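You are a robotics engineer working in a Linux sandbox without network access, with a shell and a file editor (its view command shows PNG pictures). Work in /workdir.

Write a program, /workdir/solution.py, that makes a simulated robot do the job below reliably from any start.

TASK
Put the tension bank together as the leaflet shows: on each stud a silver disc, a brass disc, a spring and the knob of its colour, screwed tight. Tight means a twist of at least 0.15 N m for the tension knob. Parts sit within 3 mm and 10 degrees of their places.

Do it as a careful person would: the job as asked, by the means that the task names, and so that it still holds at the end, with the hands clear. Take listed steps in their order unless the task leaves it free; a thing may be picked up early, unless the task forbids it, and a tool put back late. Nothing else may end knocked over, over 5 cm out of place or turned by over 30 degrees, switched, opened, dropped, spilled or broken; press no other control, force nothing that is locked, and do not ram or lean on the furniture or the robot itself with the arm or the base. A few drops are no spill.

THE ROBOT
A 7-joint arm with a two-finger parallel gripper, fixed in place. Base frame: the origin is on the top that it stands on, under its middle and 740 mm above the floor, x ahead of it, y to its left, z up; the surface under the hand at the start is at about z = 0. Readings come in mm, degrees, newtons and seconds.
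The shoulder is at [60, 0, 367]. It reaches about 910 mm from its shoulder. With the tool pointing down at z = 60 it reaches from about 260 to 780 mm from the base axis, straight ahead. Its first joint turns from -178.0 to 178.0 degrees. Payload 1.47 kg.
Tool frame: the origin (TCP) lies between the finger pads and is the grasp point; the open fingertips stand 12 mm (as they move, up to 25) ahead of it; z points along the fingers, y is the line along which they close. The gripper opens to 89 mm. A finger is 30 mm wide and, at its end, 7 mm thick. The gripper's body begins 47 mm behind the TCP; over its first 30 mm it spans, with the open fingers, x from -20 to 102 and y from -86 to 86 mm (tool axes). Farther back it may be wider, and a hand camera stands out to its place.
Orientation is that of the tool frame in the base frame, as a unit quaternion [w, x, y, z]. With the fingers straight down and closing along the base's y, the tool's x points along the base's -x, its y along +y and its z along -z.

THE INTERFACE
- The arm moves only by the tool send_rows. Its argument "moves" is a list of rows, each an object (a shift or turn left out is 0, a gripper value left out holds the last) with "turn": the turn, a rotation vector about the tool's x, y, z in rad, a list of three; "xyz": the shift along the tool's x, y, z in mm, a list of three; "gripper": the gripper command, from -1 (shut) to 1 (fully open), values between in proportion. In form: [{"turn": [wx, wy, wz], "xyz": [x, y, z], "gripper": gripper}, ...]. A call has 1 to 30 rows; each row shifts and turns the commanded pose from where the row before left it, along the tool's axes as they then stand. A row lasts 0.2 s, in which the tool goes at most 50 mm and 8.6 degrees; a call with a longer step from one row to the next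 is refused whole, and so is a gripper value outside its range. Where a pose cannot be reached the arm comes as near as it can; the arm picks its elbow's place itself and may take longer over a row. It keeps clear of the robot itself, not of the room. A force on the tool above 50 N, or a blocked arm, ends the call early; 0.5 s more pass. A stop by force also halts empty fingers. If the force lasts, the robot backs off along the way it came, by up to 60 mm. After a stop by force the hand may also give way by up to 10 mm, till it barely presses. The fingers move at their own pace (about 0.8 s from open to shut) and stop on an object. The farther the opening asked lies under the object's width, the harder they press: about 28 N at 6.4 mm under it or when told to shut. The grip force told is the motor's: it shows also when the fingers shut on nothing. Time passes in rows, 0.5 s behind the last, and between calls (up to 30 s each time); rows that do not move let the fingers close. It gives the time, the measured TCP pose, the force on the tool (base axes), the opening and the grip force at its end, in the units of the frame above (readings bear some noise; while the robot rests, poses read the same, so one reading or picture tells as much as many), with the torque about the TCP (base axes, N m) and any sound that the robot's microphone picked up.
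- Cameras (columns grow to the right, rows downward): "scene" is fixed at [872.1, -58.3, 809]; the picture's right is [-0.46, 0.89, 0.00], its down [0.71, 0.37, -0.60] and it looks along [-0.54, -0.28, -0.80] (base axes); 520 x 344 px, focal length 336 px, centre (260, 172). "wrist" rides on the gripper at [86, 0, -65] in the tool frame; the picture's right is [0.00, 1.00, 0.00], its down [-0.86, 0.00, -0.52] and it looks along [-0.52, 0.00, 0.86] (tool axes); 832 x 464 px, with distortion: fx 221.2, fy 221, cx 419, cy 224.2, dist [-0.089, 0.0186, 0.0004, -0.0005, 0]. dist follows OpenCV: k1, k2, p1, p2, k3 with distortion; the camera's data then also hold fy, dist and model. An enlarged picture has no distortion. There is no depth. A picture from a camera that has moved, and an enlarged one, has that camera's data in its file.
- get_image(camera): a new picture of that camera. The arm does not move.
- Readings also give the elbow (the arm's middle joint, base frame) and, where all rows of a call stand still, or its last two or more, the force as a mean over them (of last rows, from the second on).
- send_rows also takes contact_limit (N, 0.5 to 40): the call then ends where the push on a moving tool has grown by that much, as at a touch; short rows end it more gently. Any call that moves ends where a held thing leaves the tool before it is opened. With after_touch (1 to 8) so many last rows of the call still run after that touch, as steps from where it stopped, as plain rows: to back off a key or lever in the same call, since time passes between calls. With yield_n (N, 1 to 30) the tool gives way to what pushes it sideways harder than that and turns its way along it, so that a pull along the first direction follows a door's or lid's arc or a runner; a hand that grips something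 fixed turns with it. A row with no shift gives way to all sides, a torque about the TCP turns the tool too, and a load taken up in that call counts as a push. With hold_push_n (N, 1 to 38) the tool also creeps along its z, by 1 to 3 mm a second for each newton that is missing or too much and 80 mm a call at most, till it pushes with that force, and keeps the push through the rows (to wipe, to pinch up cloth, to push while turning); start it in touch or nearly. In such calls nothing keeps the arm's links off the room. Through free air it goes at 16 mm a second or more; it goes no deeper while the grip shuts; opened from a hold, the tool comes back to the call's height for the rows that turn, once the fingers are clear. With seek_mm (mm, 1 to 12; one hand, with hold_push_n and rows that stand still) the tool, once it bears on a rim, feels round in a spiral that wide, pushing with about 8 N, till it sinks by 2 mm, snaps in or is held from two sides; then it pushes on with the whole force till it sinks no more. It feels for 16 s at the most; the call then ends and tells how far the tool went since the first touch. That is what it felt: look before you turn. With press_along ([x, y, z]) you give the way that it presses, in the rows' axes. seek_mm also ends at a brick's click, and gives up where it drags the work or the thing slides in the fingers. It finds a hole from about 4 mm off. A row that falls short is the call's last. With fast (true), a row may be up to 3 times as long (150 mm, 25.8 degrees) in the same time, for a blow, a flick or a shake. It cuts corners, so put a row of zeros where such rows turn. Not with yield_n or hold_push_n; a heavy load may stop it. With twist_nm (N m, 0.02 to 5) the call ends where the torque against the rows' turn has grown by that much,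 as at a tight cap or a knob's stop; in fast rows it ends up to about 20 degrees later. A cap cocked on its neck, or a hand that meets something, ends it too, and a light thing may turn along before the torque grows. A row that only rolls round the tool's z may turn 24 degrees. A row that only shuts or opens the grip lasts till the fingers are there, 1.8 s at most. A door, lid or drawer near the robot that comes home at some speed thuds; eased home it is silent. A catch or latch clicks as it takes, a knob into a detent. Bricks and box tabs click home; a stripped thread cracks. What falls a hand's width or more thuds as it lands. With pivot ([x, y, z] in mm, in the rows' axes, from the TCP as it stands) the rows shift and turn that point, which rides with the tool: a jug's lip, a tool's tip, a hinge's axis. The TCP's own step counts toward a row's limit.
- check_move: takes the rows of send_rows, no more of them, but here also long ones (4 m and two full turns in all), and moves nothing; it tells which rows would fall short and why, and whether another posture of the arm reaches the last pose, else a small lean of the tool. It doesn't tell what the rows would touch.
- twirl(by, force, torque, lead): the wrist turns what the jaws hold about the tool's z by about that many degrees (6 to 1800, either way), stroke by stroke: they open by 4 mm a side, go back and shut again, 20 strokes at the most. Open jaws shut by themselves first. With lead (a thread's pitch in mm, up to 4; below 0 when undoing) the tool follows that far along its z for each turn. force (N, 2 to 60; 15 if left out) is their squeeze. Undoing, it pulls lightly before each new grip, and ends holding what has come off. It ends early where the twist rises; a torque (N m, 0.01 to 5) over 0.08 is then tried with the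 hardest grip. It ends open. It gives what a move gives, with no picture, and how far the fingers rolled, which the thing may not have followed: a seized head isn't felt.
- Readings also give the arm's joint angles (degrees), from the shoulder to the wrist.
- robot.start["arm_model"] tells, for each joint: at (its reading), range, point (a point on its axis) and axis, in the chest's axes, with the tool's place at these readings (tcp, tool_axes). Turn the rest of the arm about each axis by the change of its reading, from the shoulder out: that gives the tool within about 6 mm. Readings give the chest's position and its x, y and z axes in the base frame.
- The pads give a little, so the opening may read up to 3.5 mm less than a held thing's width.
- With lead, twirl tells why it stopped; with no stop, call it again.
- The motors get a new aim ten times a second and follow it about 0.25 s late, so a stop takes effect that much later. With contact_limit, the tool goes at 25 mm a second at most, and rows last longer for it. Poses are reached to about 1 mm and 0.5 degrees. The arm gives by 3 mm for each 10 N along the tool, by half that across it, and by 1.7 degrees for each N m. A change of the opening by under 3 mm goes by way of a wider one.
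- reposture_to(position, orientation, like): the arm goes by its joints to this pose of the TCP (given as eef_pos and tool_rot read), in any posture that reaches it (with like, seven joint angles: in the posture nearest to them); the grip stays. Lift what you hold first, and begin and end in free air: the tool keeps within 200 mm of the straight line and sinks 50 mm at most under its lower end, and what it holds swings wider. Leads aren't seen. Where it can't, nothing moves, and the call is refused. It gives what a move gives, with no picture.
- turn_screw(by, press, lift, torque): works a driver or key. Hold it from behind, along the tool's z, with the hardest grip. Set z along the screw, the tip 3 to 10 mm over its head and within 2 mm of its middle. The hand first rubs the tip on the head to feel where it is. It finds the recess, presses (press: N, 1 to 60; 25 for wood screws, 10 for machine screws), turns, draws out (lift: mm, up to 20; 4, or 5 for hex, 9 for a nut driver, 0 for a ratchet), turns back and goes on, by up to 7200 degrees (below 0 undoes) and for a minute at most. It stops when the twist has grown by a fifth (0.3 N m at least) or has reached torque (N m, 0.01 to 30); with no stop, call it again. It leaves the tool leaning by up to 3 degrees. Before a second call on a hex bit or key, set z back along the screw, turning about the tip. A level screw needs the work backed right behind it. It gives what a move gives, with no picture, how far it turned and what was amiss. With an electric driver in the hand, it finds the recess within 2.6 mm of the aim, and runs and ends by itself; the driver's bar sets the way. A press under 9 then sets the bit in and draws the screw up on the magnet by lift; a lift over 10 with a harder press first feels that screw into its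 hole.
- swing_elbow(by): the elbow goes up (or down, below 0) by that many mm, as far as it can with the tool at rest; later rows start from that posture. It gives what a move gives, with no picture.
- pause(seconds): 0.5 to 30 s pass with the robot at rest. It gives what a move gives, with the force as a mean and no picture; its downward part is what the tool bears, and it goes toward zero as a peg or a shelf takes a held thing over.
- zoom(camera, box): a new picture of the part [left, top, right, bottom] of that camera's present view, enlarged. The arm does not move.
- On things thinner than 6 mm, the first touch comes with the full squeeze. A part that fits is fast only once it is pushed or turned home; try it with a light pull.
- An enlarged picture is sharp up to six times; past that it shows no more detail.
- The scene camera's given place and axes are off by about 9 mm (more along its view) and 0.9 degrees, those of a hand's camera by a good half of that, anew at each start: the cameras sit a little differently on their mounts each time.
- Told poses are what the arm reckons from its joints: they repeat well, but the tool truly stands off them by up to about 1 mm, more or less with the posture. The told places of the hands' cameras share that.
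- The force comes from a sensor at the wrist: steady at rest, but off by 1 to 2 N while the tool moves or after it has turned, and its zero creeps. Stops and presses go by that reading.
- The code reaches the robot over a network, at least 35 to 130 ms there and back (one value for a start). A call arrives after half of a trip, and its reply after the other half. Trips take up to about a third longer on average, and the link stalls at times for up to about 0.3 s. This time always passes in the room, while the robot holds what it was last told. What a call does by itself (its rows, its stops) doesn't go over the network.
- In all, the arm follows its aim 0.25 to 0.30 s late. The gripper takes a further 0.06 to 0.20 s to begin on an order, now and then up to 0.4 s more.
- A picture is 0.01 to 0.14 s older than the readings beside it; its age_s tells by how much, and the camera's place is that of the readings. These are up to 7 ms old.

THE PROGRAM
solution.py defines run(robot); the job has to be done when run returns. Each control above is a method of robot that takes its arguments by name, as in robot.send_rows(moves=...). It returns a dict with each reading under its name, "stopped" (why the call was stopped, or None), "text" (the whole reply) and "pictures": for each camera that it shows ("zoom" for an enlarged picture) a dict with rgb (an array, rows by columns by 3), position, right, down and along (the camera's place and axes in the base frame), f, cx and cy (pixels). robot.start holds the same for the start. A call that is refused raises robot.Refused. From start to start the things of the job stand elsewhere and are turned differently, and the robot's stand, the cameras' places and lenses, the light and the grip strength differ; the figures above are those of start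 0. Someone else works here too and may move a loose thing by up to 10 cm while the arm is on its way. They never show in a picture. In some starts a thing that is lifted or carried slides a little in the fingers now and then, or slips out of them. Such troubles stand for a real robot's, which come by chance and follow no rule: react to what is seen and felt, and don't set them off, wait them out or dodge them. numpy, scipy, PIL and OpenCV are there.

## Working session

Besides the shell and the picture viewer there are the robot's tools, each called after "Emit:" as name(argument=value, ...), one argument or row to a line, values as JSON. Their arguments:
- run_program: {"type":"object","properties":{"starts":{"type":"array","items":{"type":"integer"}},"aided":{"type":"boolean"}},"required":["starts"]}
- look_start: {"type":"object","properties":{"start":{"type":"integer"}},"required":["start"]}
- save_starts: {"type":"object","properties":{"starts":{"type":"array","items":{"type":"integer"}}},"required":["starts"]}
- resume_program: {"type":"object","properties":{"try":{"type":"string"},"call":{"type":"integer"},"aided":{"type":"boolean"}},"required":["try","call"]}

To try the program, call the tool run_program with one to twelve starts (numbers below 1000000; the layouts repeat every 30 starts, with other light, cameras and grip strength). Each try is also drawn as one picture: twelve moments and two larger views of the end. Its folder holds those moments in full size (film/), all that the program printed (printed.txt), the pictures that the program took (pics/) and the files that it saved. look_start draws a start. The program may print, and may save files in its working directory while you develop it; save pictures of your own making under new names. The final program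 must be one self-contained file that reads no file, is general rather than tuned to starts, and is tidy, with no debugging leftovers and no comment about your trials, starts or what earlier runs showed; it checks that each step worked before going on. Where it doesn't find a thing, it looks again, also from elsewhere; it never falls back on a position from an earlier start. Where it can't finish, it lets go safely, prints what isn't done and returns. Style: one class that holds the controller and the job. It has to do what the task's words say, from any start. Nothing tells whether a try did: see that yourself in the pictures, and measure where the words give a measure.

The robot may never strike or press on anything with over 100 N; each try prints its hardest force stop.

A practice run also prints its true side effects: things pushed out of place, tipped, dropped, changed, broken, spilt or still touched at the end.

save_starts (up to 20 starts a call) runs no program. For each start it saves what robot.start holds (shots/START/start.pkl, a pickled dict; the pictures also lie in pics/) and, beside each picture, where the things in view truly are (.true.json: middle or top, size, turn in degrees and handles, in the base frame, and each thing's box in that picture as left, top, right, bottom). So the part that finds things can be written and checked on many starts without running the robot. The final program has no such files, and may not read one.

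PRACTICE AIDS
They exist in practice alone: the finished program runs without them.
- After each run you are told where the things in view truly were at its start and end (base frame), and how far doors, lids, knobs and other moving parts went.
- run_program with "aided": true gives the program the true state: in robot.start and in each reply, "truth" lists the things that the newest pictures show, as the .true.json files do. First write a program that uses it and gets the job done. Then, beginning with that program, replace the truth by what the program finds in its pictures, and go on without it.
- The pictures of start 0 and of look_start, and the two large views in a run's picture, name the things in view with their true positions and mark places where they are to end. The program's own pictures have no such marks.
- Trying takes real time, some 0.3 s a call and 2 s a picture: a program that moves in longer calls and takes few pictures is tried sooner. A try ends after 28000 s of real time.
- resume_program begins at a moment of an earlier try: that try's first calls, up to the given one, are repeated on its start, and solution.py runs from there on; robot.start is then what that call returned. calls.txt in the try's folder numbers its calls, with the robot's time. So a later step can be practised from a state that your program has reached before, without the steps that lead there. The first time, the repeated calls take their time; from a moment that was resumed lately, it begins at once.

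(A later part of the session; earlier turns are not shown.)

```bash
cd /workdir; ls runs | tail -15; wc -l dev/src/*.py; cat dev/src/e_class.py
```

```text
028_start73
028_start89
028_start90
030_start1006
030_start1012
030_start1015
030_start1046
030_start1051
030_start1060
030_start1090
030_start117
030_start121
030_start71
030_start73
030_start90
  236 dev/src/a_geom.py
  126 dev/src/b_pics.py
  140 dev/src/c_fit.py
  116 dev/src/d_find.py
  379 dev/src/e_class.py
  645 dev/src/f_job.py
   46 dev/src/z_data.py
  100 dev/src/z_dev.py
   85 dev/src/z_exp.py
 1873 total
class Setback(RuntimeError):
    """A step did not work out; it may be tried again."""


class Missing(Setback):
    """A thing is nowhere to be seen."""


class TensionBank:
    """The controller and the job."""

    def __init__(self, robot):
        self.robot = robot
        self.reply = robot.start
        self.arm = robot.start["arm_model"]
        self.adopt_reading()
        self.opening = robot.start["gripper_width"]
        camera = view_of(robot.start["pictures"]["wrist"])
        self.camera_origin = (camera.origin - self.aim) @ self.aim_axes
        self.camera_axes = self.aim_axes.T @ camera.axes
        self.lens = Record(focal=camera.focal, middle=camera.middle, size=camera.rgb.shape[1::-1])
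        self.white = np.ones(3, np.float32)
        self.board = self.bank = None
        self.berth = 45.0  # wide, until the place of the bank and so of the furniture is measured
        self.leaflet = Record(origin=np.array([0.0, 150.0, 0.0]), yaw=0.0, lean=27.0, width=620.0)
        self.parts = []
        self.stacks = [[] for _ in STUD_X]
        self.held = None
        self.spoilt_places = []
        self.riddles = []

    # ------------------------------------------------------------ the work place

    def stud(self, index, height):
        return to_room(self.bank, [STUD_X[index], 0, height])

    def stack_top(self, index):
        return max(map(top_of, self.stacks[index]), default=PLATE_TOP)

    def ground(self, points):
        """Height of the table, the mat or the plate under points."""
        return np.max([box[5] * (box_distance(to_frame(frame, points) * [1, 1, 0], box) < 1.0)
                       for frame, box in ((self.board, MAT), (self.bank, PLATE))], 0)

    def support(self, kind, point):
        """Height of what a part at this point would rest on."""
        for index in range(len(STUD_X)):
            if np.linalg.norm((point - self.stud(index, 0))[:2]) < 6:
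                return max(self.stack_top(index), THREAD_START if kind == COLOURS[index] else 0)
        on_peg = np.linalg.norm((to_frame(self.board, point) - PEGS)[:, :2], axis=1).min() < 9
        return PEG_TOP if on_peg and kind in DISCS else float(self.ground(point))

    def furniture_distance(self, points):
        """Distance from the leaflet, the wall and its shelves, and the robot's own stand."""
        local = to_frame(self.board, points)
        sheet = (local - self.leaflet.origin) @ leaning(self.leaflet.yaw, self.leaflet.lean)
        half = self.leaflet.width / 2
        mirrored = np.abs(local) * [1, 0, 0] + local * [0, 1, 1]
        posts = [np.maximum(np.linalg.norm(points[..., :2] - place, axis=-1) - radius, points[..., 2] - top)
                 for place, radius, top in ROBOT_POSTS]
        return np.min([box_distance(sheet, (-half, half, 0, 300, 0, LEAFLET_LENGTH)) - 4,
                       box_distance(mirrored, SHELF), box_distance(local, WALL),
                       box_distance(points, ROBOT_STAND), *posts], 0)

    def uprights(self, skip):
        """x, y, radius and top of the small things, but for the part or the stack's stud to skip."""
        things = [(*peg[:2], 9, 21) for peg in to_room(self.board, PEGS)]
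        things += [(*guide[:2], 6, 38) for guide in to_room(self.bank, GUIDES)]
        for index, stack in enumerate(self.stacks):
            place = self.stud(index, 0)[:2]
            things += [(*place, SHAPES[kind].radius + 1.5, top_of(kind)) for kind in stack]
            if skip is not stack:
                things.append((*place, 8, STUD_TOP + 3))
        for part in self.parts:
            shape = SHAPES[part.kind]
            if part is not skip:
                level = abs(part.axis[2]) > 0.95
                things.append((*part.centre[:2], shape.radius + (2 if level else 4),
                               part.centre[2] + 2 + (shape.half if level else shape.radius)))
        return np.array(things, float)

    def distance(self, points, skip=None):
        """Distance from the furniture and, for points that are low, from the work and the table."""
        distances = self.furniture_distance(points)
        near = points[..., 2] < top_of("red") + ARM_RADIUS
        low, things = points[near], self.uprights(skip)
        aside = np.linalg.norm(low[:, None, :2] - things[:, :2], axis=-1) - things[:, 2]
        small = np.maximum(aside, low[:, 2:] - things[:, 3]).min(1)
        flat = np.min([box_distance(to_frame(self.board, low), MAT),
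                       box_distance(to_frame(self.bank, low), PLATE), low[:, 2]], 0)
        distances[near] = np.min([distances[near], small, flat - 1.0], 0)
        return distances

    def hand_clearance(self, ats, axes, narrow, wide, skip=None):
        """Least distance of the hand from the things round it, over places and axes of the tool."""
        boxes = hand_boxes(narrow, wide)
        across, sides, rises = table_of(np.arange(-15, 16, 5), [-1, 1], [5, 12, 20, 30])
        flanks = [across, sides * (wide / 2 + np.maximum(7 + 0.6 * rises, 13)), fingertip(wide) - rises]
        tips = np.vstack([np.column_stack(flanks), *(box_points(box, 5) for box in boxes[:2])])
        rest = np.vstack([box_points(box, 9 if k < 4 else 16) for k, box in enumerate(boxes[2:])])
        margins = np.r_[np.zeros(len(tips)), np.full(len(rest), 2.0)]
        hand = np.vstack([tips, rest]) @ axes.swapaxes(1, 2) + ats[:, None]
        return (self.distance(hand, skip) - margins).min()

    def clearance(self, poses, narrow, wide, skip=None):
        poses = np.atleast_2d(poses)
        return self.hand_clearance(poses[:, :3], tool_axes(poses[:, 3], poses[:, 4]), narrow, wide, skip)

    def arm_clearance(self, joints):
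        return self.distance(arm_balls(self.arm, joints)).min(1) - ARM_RADIUS

    def workable(self, poses):
        """Which poses the arm can take, and rise from to the height at which it travels."""
        joints, reached = postures_for(self.arm, np.vstack([poses, aloft(poses)]))
        return (reached & (self.arm_clearance(joints) > 0)).reshape(2, -1).all(0)

    # ------------------------------------------------------------ moving

    def adopt_reading(self):
        """Take the tool's pose as read for the pose that the next rows start from."""
        self.aim, self.aim_axes = tool_reading(self.reply)
        closing, camera = self.aim_axes[:, 1], self.aim_axes[:, 0]
        angles = np.arctan2([closing[0], camera[2]], [-closing[1], -self.aim_axes[2, 2]])
        self.pose = np.r_[self.aim, np.degrees(angles)]

    def rows_through(self, poses):
        rows, at, axes = [], self.aim, self.aim_axes
        for pose in poses:
            next_axes = tool_axes(*pose[3:])
            rows.append({"xyz": ((pose[:3] - at) @ axes).tolist(),
                         "turn": Rotation.from_matrix(axes.T @ next_axes).as_rotvec().tolist()})
            at, axes = pose[:3], next_axes
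        return rows

    def move(self, goal, step=40.0, touch=None):
        """Go straight to a pose. With touch, tell whether the way was free of contact."""
        poses = between(self.pose, goal, step)
        limit = {} if touch is None else {"contact_limit": touch}
        for first in range(0, len(poses), 28):
            share = poses[first:first + 28]
            self.reply = self.robot.send_rows(moves=self.rows_through(share) + [{}], **limit)
            at, axes = tool_reading(self.reply)
            stopped = self.reply["stopped"]
            hindered = any(words in self.reply["text"] for words in ("out of reach", "leant on"))
            if stopped or hindered or np.linalg.norm(at - share[-1, :3]) > 4:
                self.adopt_reading()
                if touch is not None and stopped and "force on the tool changed" in stopped:
                    return False
                raise Setback(f"a move ended early ({stopped or 'it was hindered'})")
            self.pose = share[-1]
            wanted = tool_axes(*self.pose[3:])
            error = Rotation.from_matrix(wanted.T @ axes).as_rotvec()
            self.aim = self.pose[:3] + 0.3 * (at - self.pose[:3])
            self.aim_axes = wanted @ Rotation.from_rotvec(0.3 * error).as_matrix()
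        return True

    def slide(self, shift, push, opening):
        """Go along a shift while pressing down with a force; then set the opening and lift off."""
        down = -UP @ self.aim_axes
        rows = self.rows_through(between(self.pose, self.pose + [*shift, 0, 0], 1.7))
        self.robot.send_rows(moves=rows, hold_push_n=push, press_along=down.tolist())
        self.set_opening(opening)
        self.reply = self.robot.send_rows(moves=[{"xyz": (-6 * down).tolist()}] * 5 + [{}])
        self.adopt_reading()

    def set_opening(self, width):
        self.opening = width
        self.reply = self.robot.send_rows(moves=[{"gripper": float(np.clip(width / 44.5 - 1, -1, 1))}])
        return self.reply["gripper_width"]

    def rise(self):
        if self.pose[2] < TRAVEL_HEIGHT - 3:
            self.move(aloft(self.pose))

    def route(self, goal, opening):
        """Poses and postures of a way by the joints to over a pose: the first that gives things
        a wide berth, else the roomiest; None if none is clear."""
        first, last = self.pose.copy(), aloft(goal)
        for pose in (first, last):
            pose[3] = bearing(pose) + wrap(pose[3] - bearing(pose))
        front = to_room(self.board, [0, -60, 190])
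        ways = [[last], [raised((first + last) / 2, 40), last], [np.r_[front, bearing(front), 0], last],
                [np.r_[front, first[3:]], np.r_[front, last[3:]], last], np.linspace(first, last, 4)[1:]]

        def room(joints):
            return min(self.hand_clearance(*arm_chain(self.arm, joints)[2:], opening, opening),
                       self.arm_clearance(joints).min())

        present = np.array([self.reply["joint angles"]], float)
        best, most = None, min(room(present), 1) - 1
        for way in ways:
            postures, reached = postures_for(self.arm, np.array(way))
            if reached.all():
                least = min(room(np.linspace(a, b, int(np.abs(b - a).max() / 4) + 4))
                            for a, b in zip(np.vstack([present, postures]), postures))
                if least >= most:
                    best, most = list(zip(way, postures)), least + 1
                if most > min(room(present), room(postures[-1:]), self.berth):
                    break
        return best

    def travel(self, goal, opening):
        """Go up, across by the joints and down to a pose; tell whether there was a way."""
        self.rise()
        way = self.route(goal, opening)
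        if way is None and abs(self.reply["joint angles"][2]) > 30:
            self.raise_elbow(opening)
            way = self.route(goal, opening)
        if way is None or not all(self.reposture(pose, posture, opening) for pose, posture in way):
            return False
        if goal[2] < self.pose[2] - 3:
            if not self.in_reach(goal):
                return False
            self.move(goal)
        return True

    def reposture(self, pose, posture, opening):
        """Go to a pose by the joints or, where the robot refuses that, straight; tell whether it went."""
        x, y, z, w = Rotation.from_matrix(tool_axes(*pose[3:])).as_quat().tolist()
        try:
            self.reply = self.robot.reposture_to(position=pose[:3].tolist(), orientation=[w, x, y, z],
                                                 like=posture.tolist())
        except self.robot.Refused:
            return self.straight_way(pose, opening) and self.move(pose)
        self.adopt_reading()
        if self.reply["stopped"]:
            raise Setback(f"a move ended early ({self.reply['stopped']})")
        return True

    def draw_back(self):
        """Come gently away from the wall and its shelves, till the hand has room to turn."""
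        poses = self.pose + np.outer(np.arange(0, 201, 20), [*turned(self.board.yaw) @ [0, -1, 0], 0, 0])
        swings = np.outer([0, -45, 45], [0, 0, 0, 1, 0])
        hand = [min(self.clearance(pose + swings, self.opening, self.opening), self.berth) for pose in poses]
        hand = hand[:np.argmax(hand) + 1]
        unturned = np.column_stack([poses[:, :3], bearing(poses), poses[:, 4]])[:len(hand)]
        arm = self.arm_clearance(postures_for(self.arm, unturned)[0])
        poses = poses[np.argsort(-np.minimum(hand, arm + 30), kind="stable")]
        self.move(next(filter(self.in_reach, poses), self.pose), step=5, touch=8)

    def raise_elbow(self, opening):
        """Unwind the wrist and bring the elbow up, from a posture that has it out to one side."""
        unwound = self.pose + [0, 0, 0, np.clip(self.reply["joint angles"][6], -90, 90), 0]
        if self.straight_way(unwound, opening):
            self.move(unwound)
        self.reply = self.robot.swing_elbow(by=300)
        self.adopt_reading()

    def straight_way(self, goal, opening):
        """Whether the hand has room on the straight way to a pose, and the arm can follow."""
        return self.clearance(between(self.pose, goal, 20.0), opening, opening) > 0 and self.in_reach(goal)

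    def in_reach(self, goal):
        """Whether the robot finds the straight way from here to a pose in its reach."""
        step = max(np.linalg.norm((goal - self.pose)[:3]) / 29, 20.0)
        rows = self.rows_through(between(self.pose, goal, step))
        return "every row is in reach" in self.robot.check_move(moves=rows)["text"]

    # ------------------------------------------------------------ looking

    def look(self, centre=None, half=45.0):
        """A picture from the hand camera; with a centre, enlarged to show that much round it."""
        at, axes = tool_reading(self.reply)
        origin, camera_axes = at + axes @ self.camera_origin, axes @ self.camera_axes
        if centre is None:
            picture = self.robot.get_image(camera="wrist")["pictures"]["wrist"]
        else:
            local = (centre - origin) @ camera_axes
            size = np.array(self.lens.size, float)
            rows = 2 * half * self.lens.focal[0] * np.linalg.norm(local) / local[2] ** 2
            extent = size * np.clip(rows / size[1], 1 / 6, 1)
            middle = local[:2] / local[2] * self.lens.focal + self.lens.middle
            corner = np.clip(middle - extent / 2, 0, size - extent)
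            box = [int(value) for value in (*corner, *(corner + extent))]
            picture = self.robot.zoom(camera="wrist", box=box)["pictures"]["zoom"]
        view = view_of(picture)
        view.rgb /= self.white
        view.origin, view.axes, view.tool = origin, camera_axes, (at, axes)
        width = self.reply["gripper_width"]
        return masked(view, [box_points(box, 10) @ axes.T + at for box in hand_boxes(width - 1, width + 2)[:7]])

    def face(self, point, distance, twist=0.0, tilt=5.0):
        """Bring the hand camera to look at a point, as nearly in the wished way as can be."""
        twists, tilts, extra = table_of(np.arange(-180, 180, 15), np.arange(-30, 61, 10), [0, 50])
        cost = (twists / 50) ** 2 + (tilts / 15) ** 2 + extra / 25
        sight = np.array([-np.sin(np.radians(12)), 0, np.cos(np.radians(12))])
        poses = poses_with(self.camera_origin + (distance + extra)[:, None] * sight, point,
                           bearing(point) + twist + twists, tilt + tilts)
        usable = self.workable(poses) & (poses[:, 2] > 95) & (poses[:, 4] < 66)
        width = max(self.opening, self.reply["gripper_width"])
        poses = poses[usable][np.argsort(cost[usable])]
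        clear = (pose for pose in poses if self.clearance(pose, width, width) > 5)
        if not any(self.travel(pose, width) for pose in islice(clear, 12)):
            raise Setback("found no pose to look from")

    def first_views(self):
        """Views in which to seek the bank: from where the hand is, from the scene camera, then all round."""
        yield view_of(self.robot.start["pictures"]["wrist"])
        yield view_of(self.robot.start["pictures"]["scene"])
        side = bearing(self.pose)
        drawn_in = SHOULDER + turned(side) @ [330, 0, -60]
        self.move(np.r_[drawn_in, self.pose[3:]])
        yield view_of(self.robot.get_image(camera="scene")["pictures"]["scene"])
        for twist in np.copysign(1, wrap(self.pose[3] - side)) * np.array([120, 60, 0, -60, -120]):
            self.move(np.r_[drawn_in, side + twist, 15])
            yield self.look()

    def calibrate(self):
        """Measure the bank's place, the hand camera's mount and its white from the labels."""
        self.face(to_room(self.bank, LABELS.mean(0)), 260)
        view = self.look()
        self.board = self.bank = rough = spot_bank(view, near=self.bank) or self.bank
        plate = resample(view, to_room(rough, level_grid(np.arange(-110, 110), np.arange(-18, 30), PLATE_TOP)))[0]
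        white = np.median(plate.reshape(-1, 3), 0) * self.white
        self.white = (white / white.mean()).astype(np.float32)
        views = []
        for x, twist, tilt, distance in ((0, 0, 0, 240), (-110, -100, 5, 170), (110, -60, 5, 170), (0, 0, 25, 170),
                                         (0, 0, -20, 170), (-110, 60, 5, 170), (110, 100, 5, 170)):
            self.face(to_room(rough, LABELS.mean(0) + [x, 0, 0]), distance, twist, tilt)
            views.append(self.look())
        for slack in (5.5, 2.5):
            count, error = self.fit_mount(views, slack)
        if count < 12 or error > 0.6:
            raise Setback("the sightings of the labels are too few, or disagree")
        self.berth = 15.0

    def fit_mount(self, views, slack):
        """Correct the camera's mount and the bank's place; return the number of sightings and their misfit."""
        sightings = []
        for view in views:
            at, axes = view.tool
            view.origin, view.axes = at + axes @ self.camera_origin, axes @ self.camera_axes
            sightings += [(at, axes, unit(seen - view.origin) @ view.axes, LABELS[k])
                          for k, seen in spot_labels(view, self.bank, slack).items()]
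        if len(sightings) < 6:
            raise Setback("did not see enough of the bank's labels")
        ats, axes, rays, labels = map(np.array, zip(*sightings))

        def corrected(change):
            return (self.camera_origin + change[:3],
                    self.camera_axes @ Rotation.from_rotvec(change[3:6], degrees=True).as_matrix(),
                    Record(origin=self.bank.origin + [*change[6:8], 0], yaw=self.bank.yaw + change[8]))

        def misfit(change):
            camera_origin, camera_axes, bank = corrected(change)
            eyes, sights = ats + axes @ camera_origin, (axes @ (rays @ camera_axes.T)[..., None])[..., 0]
            hits = eyes + sights * (PLATE_TOP - eyes[:, 2:]) / sights[:, 2:]
            return np.r_[(hits - to_room(bank, labels))[:, :2].ravel(), 0.02 * change[:3], 0.2 * change[3:6]]

        solution = least_squares(misfit, np.zeros(9), loss="soft_l1", f_scale=0.4)
        self.camera_origin, self.camera_axes, self.bank = corrected(solution.x)
        self.board = self.bank
        return len(sightings), np.median(np.abs(solution.fun))

    def follow_bank(self, view, index, slack=1.2):
        """Bring the place of the bank, which lies loose, up to date; tell whether a label shows."""
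        seen = spot_labels(view, self.bank, slack)
        if seen:
            yaw = self.bank.yaw
            if len(seen) > 1:
                turn = wrap(direction(seen[max(seen)] - seen[min(seen)]) - yaw)
                yaw += turn if abs(turn) > 0.8 / (max(seen) - min(seen)) else 0.0
            origins = [point - turned(yaw) @ LABELS[k] for k, point in seen.items()]
            weights = [0.25 ** abs(k - index) for k in seen]
            self.bank = Record(origin=np.average(origins, 0, weights), yaw=yaw)
        return bool(seen)

    def refind_bank(self, index):
        """Go and look at the labels, for when they do not show from over a stud."""
        known = self.bank
        for distance, twist in ((190, 0), (280, 45), (280, -45)):
            self.face(to_room(known, LABELS[index]), distance, twist, tilt=-10)
            rough = spot_bank(self.look(), near=known)
            if rough and np.abs(to_room(rough, LABELS) - to_room(known, LABELS)).max() > 6:
                self.bank = rough
            if self.follow_bank(self.look(to_room(self.bank, LABELS[index]), 80), index, slack=2.0):
                return
            self.bank = known
        raise Setback("cannot see where the bank is")
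```

```bash
cd /workdir; cat dev/src/f_job.py | head -520
```

```text
    def measure_leaflet(self):
        """Narrow the room kept free for the leaflet to where its edges are seen."""
        middle = to_room(self.board, [0, 220, 120])
        self.face(middle, 380, wrap(self.board.yaw + 90 - bearing(middle)), tilt=50)
        view = self.look()
        fine = edge_field(view.rgb, 1.0) * view.clear
        share = (np.arange(30) + 0.5) / 30
        corners = np.array([[-1, 0, 0], [1, 0, 0], [1, 0, 1], [-1, 0, 1]]) * [LEAFLET_WIDTH / 2, 0, LEAFLET_LENGTH]
        sides = np.roll(corners, -1, 0) - corners
        border = (corners[:, None] + share[:, None] * sides[:, None]).reshape(-1, 3)
        ahead = border + np.repeat(unit(sides), len(share), 0)

        def rate(guesses, edges):
            axes = leaning(guesses[:, 2], guesses[:, 3]).swapaxes(1, 2)
            origins = (guesses[:, :3] * [1, 1, 0])[:, None]
            pixels, ends = (project(view, to_room(self.board, p @ axes + origins)) @ [1, 1j] for p in (border, ahead))
            normals = 1j * (ends - pixels) / np.abs(ends - pixels)
            return (pick_pixels(edges, pixels) * np.conj(normals) ** 2).real.mean(1)

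        guesses = np.column_stack(table_of(range(-100, 101, 5), range(145, 176, 5), range(-4, 5, 2), [28]))
        fits = [refine(lambda guesses: rate(guesses, fine), guess, (3, 3, 1, 1))
                for guess in guesses[np.argsort(-rate(guesses, blur_field(fine, 2.5)))[:8]]]
        (x, y, yaw, lean), score = max(fits, key=lambda fit: fit[1])
        if score > 0.4:
            self.leaflet = Record(origin=np.array([x, y, 0]), yaw=yaw, lean=lean, width=LEAFLET_WIDTH)

    def identify(self, view, kind, near):
        """The part that a view shows near a point, if any; brass and yellow look alike from afar."""
        kinds = ("brass", "yellow") if kind in ("brass", "yellow") else (kind,)
        tips = [self.stud(index, STUD_TOP) for index, stack in enumerate(self.stacks) if len(stack) == 3]
        places = [near] + [tip for tip in tips if kind in COLOURS and 6 < np.linalg.norm((tip - near)[:2]) < 35]
        part = max((locate([view], k, place, self.support(k, place)) for k in kinds for place in places),
                   key=lambda fit: fit.score - self.all_mounted(fit.kind))
        if kind == "silver":
            metal = colour_of_disc(view, part.centre)
            if metal != kind:
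                return metal and self.identify(view, metal, near)
        if part.kind in COLOURS and colour_share(view, part) < 0.5:
            return None
        least = SHAPES[part.kind].least_score + (0.08 if kind == "silver" and abs(part.axis[2]) < 0.95 else 0)
        return part if part.score > least and not self.all_mounted(part.kind) else None

    def all_mounted(self, kind):
        return sum(kind in stack for stack in self.stacks) == (1 if kind in COLOURS else len(STUD_X))

    def notice(self, view):
        """Add the loose parts that a view shows to those known."""
        stacked = [drum_points(self.stud(index, 0), SHAPES[kind].radius + 2, SHAPES[kind].seat, top_of(kind) + 1)
                   for index, stack in enumerate(self.stacks) for kind in stack]
        bare = masked(without_labels(view, self.bank), stacked)
        for grid in (to_room(self.bank, level_grid(np.arange(-160.0, 160), np.arange(-70.0, 70), PLATE_TOP + 6)),
                     to_room(self.board, level_grid(np.arange(-470.0, 470), np.arange(-390.0, 340), PEG_TOP + 1))):
            inside = cv2.erode(resample(view, grid)[1].astype(np.uint8), disc(6)) > 0
            for kind, pixel in likely_spots(*resample(bare, grid)):
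                point = grid[pixel]
                sight = np.linspace(point, view.origin, 40)[:-2]
                if (inside[pixel] and point[2] - self.ground(point) < 20 and not self.parts_near(point, 17)
                        and unit(view.origin - point)[2] > 0.62 and self.furniture_distance(sight).min() > 4):
                    part = self.identify(bare, kind, point)
                    if part and not self.parts_near(part.centre, 15) and self.riddles_at(part.centre) < 4:
                        self.parts.append(part)

    def parts_near(self, point, distance):
        return [part for part in self.parts if np.linalg.norm((part.centre - point)[:2]) < distance]

    def riddles_at(self, point):
        """How often a thing at this point could not be made out."""
        return sum(np.linalg.norm((place - point)[:2]) < 15 for place in self.riddles)

    def forget(self, part):
        self.parts = [other for other in self.parts if other is not part]

    def loose(self, kind):
        """The known loose parts of a kind, and those that may turn out to be so from nearer by."""
        twin = {"brass": "yellow", "yellow": "brass"}.get(kind)
        return [part for part in self.parts if part.kind == kind or (part.kind == twin and not part.sure)]

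    def scan(self, point, distance=300, twist=0.0, half=None):
        """Look for loose parts round a point; with half, in an enlarged picture."""
        point = point * [1, 1, 0] + self.ground(point) * UP
        try:
            self.face(point, distance, twist, tilt=10)
        except Setback:
            return
        self.notice(self.look() if half is None else self.look(point, half))

    def survey(self):
        for x, y in ((-260, 110), (0, 20), (260, 110), (250, -190), (0, -190), (-250, -190)):
            self.scan(to_room(self.board, [x, y, 0]))

    def feel_stack(self, kind, index):
        """Feel whether one more part has fallen on to a stud; if so, it counts as loose."""
        gap, half = 11.0, SHAPES[kind].half
        place = self.stud(index, self.stack_top(index) + 2.5)
        pose = np.r_[place + fingertip(gap) * UP, bearing(place), 0]
        self.set_opening(gap)
        if self.travel(aloft(pose), gap) and not self.move(pose, step=4, touch=4):
            centre = self.stud(index, self.support(kind, place) + half)
            if self.pose[2] - fingertip(gap) < centre[2] + half + 4:
                self.parts.append(new_part(kind, centre, UP, 1.0))
        self.rise()
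        self.set_opening(50)

    def search(self, kind, where):
        """Look for one more part of a kind: round a point, on the bank, then all over the table."""
        studs = sorted(range(len(STUD_X)), key=lambda index: np.linalg.norm(self.stud(index, 0) - where))
        places = [to_room(self.board, [x, y, 0]) for y in (0, -200, 180) for x in (0, -180, 180, 340, -340)]
        places.sort(key=lambda place: np.linalg.norm(place - where))
        steps = [partial(self.scan, where, 260)]
        steps += [partial(self.scan, self.stud(index, 0), 190, half=75) for index in studs]
        steps += [partial(self.feel_stack, kind, index) for index in studs]
        steps += [partial(self.scan, place, 220, 40 * (k % 3 - 1)) for k, place in enumerate(places)]
        known = len(self.loose(kind))
        for step in steps:
            step()
            if len(self.loose(kind)) > known:
                return

    def choose(self, kind):
        """The best loose part of a kind. One that lies on the bank is in the way, so it comes first."""
        if not self.loose(kind):
            self.search(kind, self.bank.origin)
        if not self.loose(kind):
            raise Missing(f"found no loose {NAMES[kind]}")
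        return max(self.loose(kind), key=lambda part: part.score - 0.1 * part.tries + 0.1 * part.axis[2]
                   + (part.kind == kind) * 0.5 + (self.ground(part.centre) == PLATE_TOP))

    def examine(self, part):
        """Look at a part from above and, while in doubt, from three sides. Bring what is known of it
        up to date, and return the view that shows it best. What keeps showing from afar but cannot
        be made out from near by, such as a disc on its rim, is dragged so that it lies anew."""
        sightings = []
        for twist, tilt in ((0, 5), (60, -20), (-60, -20), (0, 45)):
            self.face(part.centre, 175, twist, tilt)
            view = self.look(part.centre, 60)
            seen = self.identify(without_labels(view, self.bank), part.kind, part.centre)
            if seen:
                sightings.append((seen, view))
                if abs(seen.axis[2]) > 0.98 or seen.score > SHAPES[seen.kind].least_score + 0.13:
                    break
        if sightings:
            seen, view = max(sightings, key=lambda sighting: sighting[0].score)
            part.kind, part.centre, part.axis, part.sure = seen.kind, seen.centre, seen.axis, True
            self.notice(view)
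            self.settle(part, 12.0)
            return view
        self.forget(part)
        self.riddles.append(part.centre)
        if self.riddles_at(part.centre) % 2:
            self.notice(view)
            self.scan(part.centre, 260)
        else:
            self.drag(part)
        for again in self.parts_near(part.centre, 15):
            again.tries = part.tries + 6
        raise Setback(f"a {NAMES[part.kind]} is not where it was")

    def settle(self, part, doubt):
        """Stand a nearly level part level on its support, if that is within doubt of its measured height."""
        if abs(part.axis[2]) > np.cos(np.radians(11)):
            part.axis = UP * np.sign(part.axis[2])
            height = self.support(part.kind, part.centre) + SHAPES[part.kind].half
            if abs(height - part.centre[2]) < doubt:
                part.centre = np.array([*part.centre[:2], height])
                return True
        return False

    # ------------------------------------------------------------ picking up

    def grasp_poses(self, part):
        """Poses in which the pads would close on a part, the best first. The hand likes to stay as it is
        turned. A grasp that is askew to the part's axis comes last: it only serves to fetch the part."""
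        shape, side = SHAPES[part.kind], bearing(part.centre)
        width, point = 2 * shape.radius, part.centre + shape.grip * part.axis
        turns = np.column_stack(table_of(np.arange(-150, 151, 5), np.arange(-35, 66, 5)))
        turns = np.vstack([[wrap(self.pose[3] - side), self.pose[4]], turns])
        workable = self.workable(poses_with([0, 0, fingertip(width) - 6], point, side + turns[:, 0], turns[:, 1]))
        choices, shifts, depths = table_of(np.flatnonzero(workable), [0, -5, 5, -8, 8, -11, 11, -13, 13],
                                           [7, 6, 4.5, 3, 2, 1])
        twists, tilts = turns[choices.astype(int)].T
        pads = np.column_stack([shifts, 0 * shifts, fingertip(width) - depths])
        poses = poses_with(pads, point, side + twists, tilts)
        held_axes = part.axis @ tool_axes(side + twists, tilts)
        askew, gaps, uprights = np.abs(held_axes[:, 1]), self.floor_gaps(poses, width), upright_tilt(held_axes)
        leans = np.maximum(np.abs(uprights - 12) - 48, 0)
        if part.kind in DISCS:
            # A disc that is to be levered over has to stand out under the fingers.
            shifts = np.where(leans > shape.steady, 2 * (shifts + 8 * np.sign(uprights)), shifts)
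            leans = np.clip(leans - LEVER_LEAN, np.minimum(leans, 12), None)
        cost = (((tilts - 3) / 22) ** 2 + np.minimum(((uprights - 3) / 25) ** 2, 4) + leans / 1.5
                + (twists / 90) ** 2 * (1 + (tilts / 20) ** 2) + (shifts / 10) ** 4 + np.abs(shifts) / 10
                + 0.15 * (7 - depths) ** 2 + 1.5 * (choices > 0) + 2 * (gaps < 1.2)
                + np.where(askew < SQUARE, (askew / 0.1) ** 2, 90 + 20 * askew))
        for heading in part.failed_headings:
            cost += 6 * np.cos(np.radians(poses[:, 3] - heading)) ** 8
        usable = (gaps > 0.3) & ((askew < 0.45) | (part.kind not in DISCS))
        return poses[usable][np.argsort(cost[usable])]

    def floor_gaps(self, poses, width):
        """How far the fingertips are over what lies under them."""
        sides = np.outer([-1, 1], [width / 2, width / 2 + 13])
        ends = np.column_stack(table_of([-15, 0, 15], sides, fingertip(width)))
        ends = ends @ tool_axes(poses[:, 3], poses[:, 4]).swapaxes(1, 2) + poses[:, None, :3]
        return np.min(ends[..., 2] - self.ground(ends), 1)

    def grasps(self, part):
        """Grasps that leave the hand room, as (pose, opening); roomy ones first."""
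        poses, width = self.grasp_poses(part), 2 * SHAPES[part.kind].radius
        for spare, margin, among, count in ((18, 4, 60, 20), (18, 0, 600, 80), (10, 0, len(poses), 1500)):
            ranks = np.unique(np.geomspace(1, max(among, 1), count).astype(int)) - 1
            for pose in poses[ranks[ranks < len(poses)]]:
                way = np.linspace(raised(pose, 0.8), aloft(pose), 5)
                if (self.clearance(way[0], width, width + spare + 2 * margin, part) >= 0
                        and self.clearance(way, width, width + spare, part) >= 0):
                    yield pose, width + spare

    def approach(self, part):
        """Choose a grasp and wait just over it; return it, and whether that took a move."""
        for pose, opening in islice(self.grasps(part), 12):
            if opening != self.opening:
                self.set_opening(opening)
            over = raised(pose, 38)
            if np.linalg.norm((over - self.pose)[:3]) < 12 and np.abs(wrap(over - self.pose)[3:]).max() < 1.5:
                if self.in_reach(pose):
                    return pose, False
            elif self.travel(aloft(pose), opening) and self.in_reach(pose):
                self.move(over)
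                return pose, True
        raise Setback(f"found no way to take a {NAMES[part.kind]}")

    def pick(self, part, kind):
        """Take up a part, if it proves to be of the kind wanted."""
        part.tries += 1
        from_above = self.examine(part)
        if part.kind != kind:
            raise Setback(f"what looked like a {NAMES[kind]} is a {NAMES[part.kind]}")
        if kind in DISCS:
            part.axis = side_up(from_above, part)
        pose, moved = self.approach(part)
        for _ in range(4):
            view = self.look(part.centre, 40)
            seen = locate([view, from_above], kind, part.centre, self.support(kind, part.centre), slack=6,
                          toward=part.axis if kind in DISCS else None)
            if seen.score < SHAPES[kind].least_score - 0.05:
                if part.tries == 1:
                    raise Setback(f"a {NAMES[kind]} has moved, or is hidden from over it")
                break
            part.centre, part.axis = seen.centre, seen.axis
            if self.settle(part, 5.0):
                seen = fit_part([close_up(view, part.centre, kind)], kind, part.centre, part.axis, (1.5, 1.5, 0), 0)
                part.centre = seen.centre
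            pose, moved = self.approach(part)
            if not moved:
                break
        self.close_on(part, pose)

    def close_on(self, part, pose):
        """Go down to a grasp and shut the fingers; for a flat part, first feel for what it lies on."""
        opening, full = self.opening, 2 * SHAPES[part.kind].radius
        extra = 5 if self.floor_gaps(pose[None], full)[0] < 1.5 else 0
        part.failed_headings.append(pose[3])
        self.move(raised(pose, 24))
        if not self.move(raised(pose, -extra), step=2, touch=4) and self.pose[2] > pose[2] + 2.5:
            raise Setback(f"a finger touched something on the way down to a {NAMES[part.kind]}")
        width = self.set_opening(0)
        at, axes = tool_reading(self.reply)
        axis = part.axis @ axes
        square = abs(axis[1]) < SQUARE + 0.02
        if not (full - 3 if square and part.kind != "spring" else 12) < width < full + (2 if square else 5):
            self.set_opening(opening)
            raise Setback(f"the fingers did not close across a {NAMES[part.kind]}")
        self.forget(part)
        self.held = Record(kind=part.kind, width=width, centre=(part.centre - at) @ axes * [1, 0, 1],
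                           axis=unit(axis * [1, not square, 1]))
        self.move(raised(self.pose, 8), step=4)

    def slides(self, part):
        """Shifts that take a part along its ground without pushing it into anything, to roomy places first."""
        things, radius = self.uprights(part), SHAPES[part.kind].radius
        turns, lengths = table_of(np.radians(np.arange(0, 360, 10)), np.arange(10, 51, 5))
        shifts = lengths[:, None] * np.column_stack([np.cos(turns), np.sin(turns), 0 * turns])
        ways = part.centre + np.linspace(0 * shifts, shifts, 11, axis=1)
        gaps = np.linalg.norm(ways[..., None, :2] - things[:, :2], axis=-1) - things[:, 2] - radius
        off_plate = box_distance(to_frame(self.bank, ways) * [1, 1, 0], PLATE)
        if self.ground(part.centre) == PLATE_TOP:
            usable = off_plate[:, -1] < -6
        else:
            usable = self.ground(ways[:, -1]) == self.ground(part.centre)
            gaps = np.dstack([gaps, off_plate - radius])
        squeeze = np.max(np.minimum(gaps[:, :1], -2) - gaps, (1, 2))
        cost = 4 * np.maximum(squeeze, 0) + lengths / 10 - np.minimum(gaps[:, -1].min(1), 20)
        for place in self.spoilt_places:
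            cost += 15 * (np.linalg.norm((ways[:, -1] - place)[:, :2], axis=1) < 12)
        usable &= squeeze < 3
        return shifts[usable][np.argsort(cost[usable])]

    def drags(self, part):
        """Poses that set the shut fingers on top of a part, each with a shift that they have room for."""
        top = part.centre + stands_above(SHAPES[part.kind], -part.axis) * UP
        xs, ys, twists = table_of([0, -4, 4, -8, 8, -12, 12], [0, -4, 4], np.arange(-90, 91, 15))
        tips = np.column_stack([xs, ys, fingertip(0) + 0 * xs])
        poses = poses_with(tips, top, bearing(top) + twists, 0 * twists)[np.argsort(np.hypot(xs, 2 * ys))]
        poses = [pose for pose in poses[self.workable(poses)]
                 if self.clearance(np.linspace(raised(pose, 1), aloft(pose), 4), 0, 0, part) >= 0]
        for shift in self.slides(part)[:40]:
            for pose in poses[:40]:
                if self.clearance(np.linspace(pose, pose + [*shift, 0, 0], 6) + [0, 0, 1, 0, 0], 0, 0, part) >= 0:
                    yield pose, shift

    def drag(self, part):
        """Press the shut fingers lightly on a part, and slide it to where there is room to grip it."""
        self.set_opening(0)
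        for pose, shift in islice(self.drags(part), 8):
            if self.travel(aloft(pose), 0) and self.in_reach(pose):
                self.move(raised(pose, 24))
                depth = min(pose[2] - fingertip(0) - self.ground(part.centre) - 2, 10)
                if not self.move(raised(pose, -depth), step=2, touch=3):
                    self.slide(shift, push=5, opening=0)
                self.rise()
                self.set_opening(50)
                self.forget(part)
                self.spoilt_places.append(part.centre + shift)
                self.search(part.kind, part.centre + shift)
                return
        self.set_opening(50)
        raise Setback(f"found no way to slide a {NAMES[part.kind]}")

    def make_room(self, part):
        """Help a part that cannot be taken as it lies: by turns, slide it aside or take a neighbour away."""
        part.tries += 1
        crowd = [other for other in self.parts_near(part.centre, 55) if other is not part]
        if crowd and part.tries % 2:
            other = min(crowd, key=lambda other: np.linalg.norm(other.centre - part.centre) + 10 * other.tries)
            self.pick(other, other.kind)
            self.set_down()
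        else:
            self.examine(part)
            self.drag(part)

    # ------------------------------------------------------------ putting down

    def holds(self):
        return self.held is not None and self.reply["gripper_width"] > self.held.width - 6

    def check_hold(self):
        if not self.holds():
            raise Setback(f"a {NAMES[self.held.kind]} slipped out")

    def study_hold(self, view):
        """Measure how the part lies in the fingers; it may have slid down or swung between them."""
        held, (at, axes) = self.held, view.tool
        patch = close_up(view, at + axes @ held.centre, held.kind)
        patch.origin, patch.axes = (patch.origin - at) @ axes, axes.T @ patch.axes
        fits = []
        for slide, swing in zip(*table_of([0, 3, 6], [0, -25, 25, -50, 50])):
            axis = Rotation.from_euler("y", swing, degrees=True).apply(held.axis)
            shift, lean, doubt = ((2, 0.5, 2), 8, 0.1) if swing else ((0.6, 0.4, 1.5), 1.5, 0.004 * slide)
            fits.append(fit_part([patch], held.kind, held.centre - slide * UP @ axes, axis, shift, lean, trust=0.012))
            fits[-1].score -= doubt
        best = max(fits, key=lambda fit: fit.score)
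        if best.score < SHAPES[held.kind].least_score - 0.12:
            raise Setback(f"cannot see how a {NAMES[held.kind]} lies in the fingers")
        held.centre, held.axis = best.centre, best.axis

    def over_stud(self, index, foot, heading, tilt):
        """The pose in which the held part's foot is at a height on a stud's line."""
        middle = self.stud(index, foot + SHAPES[self.held.kind].half)
        return poses_with(self.held.centre, middle, [heading], [tilt])[0]

    def release_height(self, index, heading, tilt):
        """The lowest that the held part can be brought on a stud with room to open the fingers."""
        held = self.held
        lowest = THREAD_START + 1 if held.kind in COLOURS else SHAPES[held.kind].seat + 1.5
        for foot in np.arange(lowest, THREAD_START + 2.1, 1.0):
            pose = self.over_stud(index, foot, heading, tilt)
            if self.clearance(pose, held.width, held.width + 14, self.stacks[index]) >= 0:
                return foot
        return None

    def carry_to_stud(self, index):
        """Hold the part upright over a stud; tell whether that can be done."""
        tilt, side = upright_tilt(self.held.axis), bearing(self.stud(index, 0))
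        if not -24 < tilt < 36 or abs(self.held.axis[1]) > SQUARE:
            return False
        options = []
        for twist in np.arange(-90, 91, 15.0):
            foot = self.release_height(index, side + twist, tilt)
            if foot is not None and self.workable(self.over_stud(index, foot, side + twist, tilt)[None])[0]:
                options.append((foot / 3 + (twist / 60) ** 2 * (1 + (tilt / 15) ** 2), side + twist, foot))
        return any(self.travel(self.over_stud(index, HOVER, heading, tilt), self.held.width)
                   and self.in_reach(self.over_stud(index, foot, heading, tilt))
                   for _, heading, foot in sorted(options))

    def feel_for_hole(self, level):
        """Lower the held part past a stud's tip, which it meets in the pose given. Where it bears on
        the tip, lift it and try the likeliest place close by; return the offset that worked."""
        offsets = np.column_stack(table_of(np.arange(-3.5, 3.6, 0.25), np.arange(-3.5, 3.6, 0.25), [0], [0], [0]))
        chances = np.exp(-np.sum(offsets ** 2, 1) / 5)
        for _ in range(12):
            offset = offsets[chances.argmax()]
            self.move(raised(level + offset, 4), step=20)
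            self.check_hold()
            if self.move(raised(level + offset, -5), step=1.5, touch=4) or self.pose[2] < level[2] - 3.5:
                return offset
            for tried, doubt in (((self.pose - level) * [1, 1, 0, 0, 0], 0.9), (offset, 0.4)):
                chances *= 1 - doubt * np.exp(-np.sum((offsets - tried) ** 2, 1) / 0.9)
            self.move(raised(self.pose, 4))
        return None

    def thread_on(self, index):
        """Lower the held part on to a stud and let go; tell whether it could be held upright there."""
        refound, misses = False, 0
        for _ in range(6):
            if not self.carry_to_stud(index):
                return False
            self.check_hold()
            expected = self.stud(index, 50)
            view = self.look(expected, 80)
            self.study_hold(view)
            if not self.follow_bank(view, index) and not refound:
                self.refind_bank(index)
                refound = True
                continue
            heading, tilt = self.pose[3], upright_tilt(self.held.axis)
            if np.linalg.norm(self.stud(index, 50) - expected) > 3 or abs(tilt - self.pose[4]) > 6:
                continue
            tilt = self.pose[4] if abs(tilt - self.pose[4]) < 2.5 else tilt
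            foot = self.release_height(index, heading, tilt) or THREAD_START + 1
            offset = self.feel_for_hole(self.over_stud(index, STUD_TOP, heading, tilt))
            if offset is not None:
                self.move(self.over_stud(index, foot, heading, tilt) + offset, step=3, touch=4)
                self.set_opening(self.held.width + 14)
                clear = self.over_stud(index, HOVER, heading, tilt)
                self.held = None
                self.move(clear)
                return True
            misses += 1
            if misses == 2:
                break
        raise Setback(f"a {NAMES[self.held.kind]} would not go on to its stud")

    def resting_places(self):
        """Poses in which to let go of the held part over a free piece of the mat, the best first.
        It is turned so that it settles upright if the hand can turn that far, else as far as it can."""
        held, shape = self.held, SHAPES[self.held.kind]
        wish = upright_tilt(held.axis)
        xs, ys, twists, leans = table_of(np.arange(-360, 361, 30), [-150, -120, -90, 90], [0, -45, 45, -80, 80],
                                         np.arange(0, 150, 5))
        spots = to_room(self.board, np.column_stack([xs, ys, 0 * xs]))
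        headings, tilts = bearing(spots) + twists, wish - np.sign(wish - 14) * leans
        axes = tool_axes(headings, tilts)
        corners = np.vstack([box_points(box, 500) for box in hand_boxes(held.width, held.width + 14)])
        heights = stands_above(shape, axes @ held.axis)
        drops = np.maximum(3.2 - heights - (axes[:, 2] @ (corners - held.centre).T).min(1), 0.5)
        spots[:, 2] = MAT_TOP + heights + drops
        things = self.uprights(None)
        room = (np.linalg.norm(spots[:, None, :2] - things[:, :2], axis=-1) - things[:, 2]).min(1)
        room = np.minimum(room, box_distance(to_frame(self.bank, spots) * [1, 1, 0], PLATE))
        radius = np.linalg.norm((spots - SHOULDER)[:, :2], axis=1)
        topples = leans > np.where((held.kind in DISCS) & (drops < 1), LEVER_LEAN, shape.steady)
        cost = (drops / 3 + leans / 8 + 25 * topples + np.maximum(tilts - 60, 0) / 4 - np.minimum(room, 70) / 12
                + np.abs(twists) / 30 * (1 + np.abs(tilts) / 30) + np.abs(radius - 540) / 80)
        usable = (room > 35) & (radius < 680) & (drops < 40) & (tilts > -56) & (tilts < 80)
        for place in self.spoilt_places:
            cost += 15 * (np.linalg.norm((spots - place)[:, :2], axis=1) < 70)
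        poses = poses_with(held.centre, spots, headings, tilts)[usable][np.argsort(cost[usable])]
        for first in range(0, len(poses), 300):
            share = poses[first:first + 300]
            yield from share[self.workable(share)]

    def lever_shift(self, pose):
        """The shift that tips the held disc over, once it stands on its rim in a pose; zero if none is needed."""
        axis = tool_axes(*pose[3:]) @ self.held.axis
        if self.held.kind not in DISCS or angle_between(axis, UP) < SHAPES[self.held.kind].steady - 10:
            return np.zeros(3)
        return -unit(axis * [1, 1, 0]) * SILVER.radius * (1.05 - axis[2])

    def set_down(self):
        """Put the held part on the mat, upright if that can be done, and see where it comes to rest."""
        held = self.held
        ways = (np.linspace(pose, pose + [*self.lever_shift(pose), 0, 0], 3) for pose in self.resting_places())
        clear = (way for way in ways if self.clearance(way, held.width, held.width + 14) >= 0)
        for pose, _, last in islice(clear, 30):
            if self.travel(aloft(pose), held.width) and self.in_reach(pose):
                shift = (last - pose)[:3]
                self.spoilt_places.append(pose[:3])
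                self.move(raised(pose, 25))
                if not self.move(raised(pose, -4 * shift.any()), step=2, touch=3) and shift.any():
                    self.slide(shift, push=14, opening=held.width + 14)
                self.spoilt_places.pop()
                self.set_opening(held.width + 14)
                at, axes = tool_reading(self.reply)
                self.held = None
                self.move(raised(self.pose, 50), step=15)
                self.search(held.kind, at + axes @ held.centre)
                return
        raise Setback(f"found no free place for a {NAMES[held.kind]}")

    def foot_on_stud(self, kind, index):
        """The height of a part's foot on a stud, seen from here or else from other sides; None if it is not there."""
        shape = SHAPES[kind]
        centres = np.array([self.stud(index, foot + shape.half) for foot in np.arange(shape.seat, STUD_TOP + 1)])
        for twist in (None, 50, -50):
            if twist is not None:
                self.face(centres[0], 170, twist, tilt=-15)
            view = self.look(centres[3], 45)
            patches = [close_up(view, centres.mean(0), kind, half=42)]
            scores = agreement(patches[0], 0, shape, centres, np.tile(UP, (len(centres), 1)))
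            fits = [fit_part(patches, kind, centre, UP, (0.7, 0.7, 0.7), 2, trust=0.008)
                    for centre in (centres[0], centres[scores.argmax()])]
            seen = max(fits, key=lambda fit: fit.score - 0.005 * fit.centre[2])
            if seen.score > shape.least_score - 0.1:
                return seen.centre[2] - shape.half
        return None

    # ------------------------------------------------------------ the job

    def tighten(self, index):
        """Screw a knob down until it holds the twist asked for."""
```

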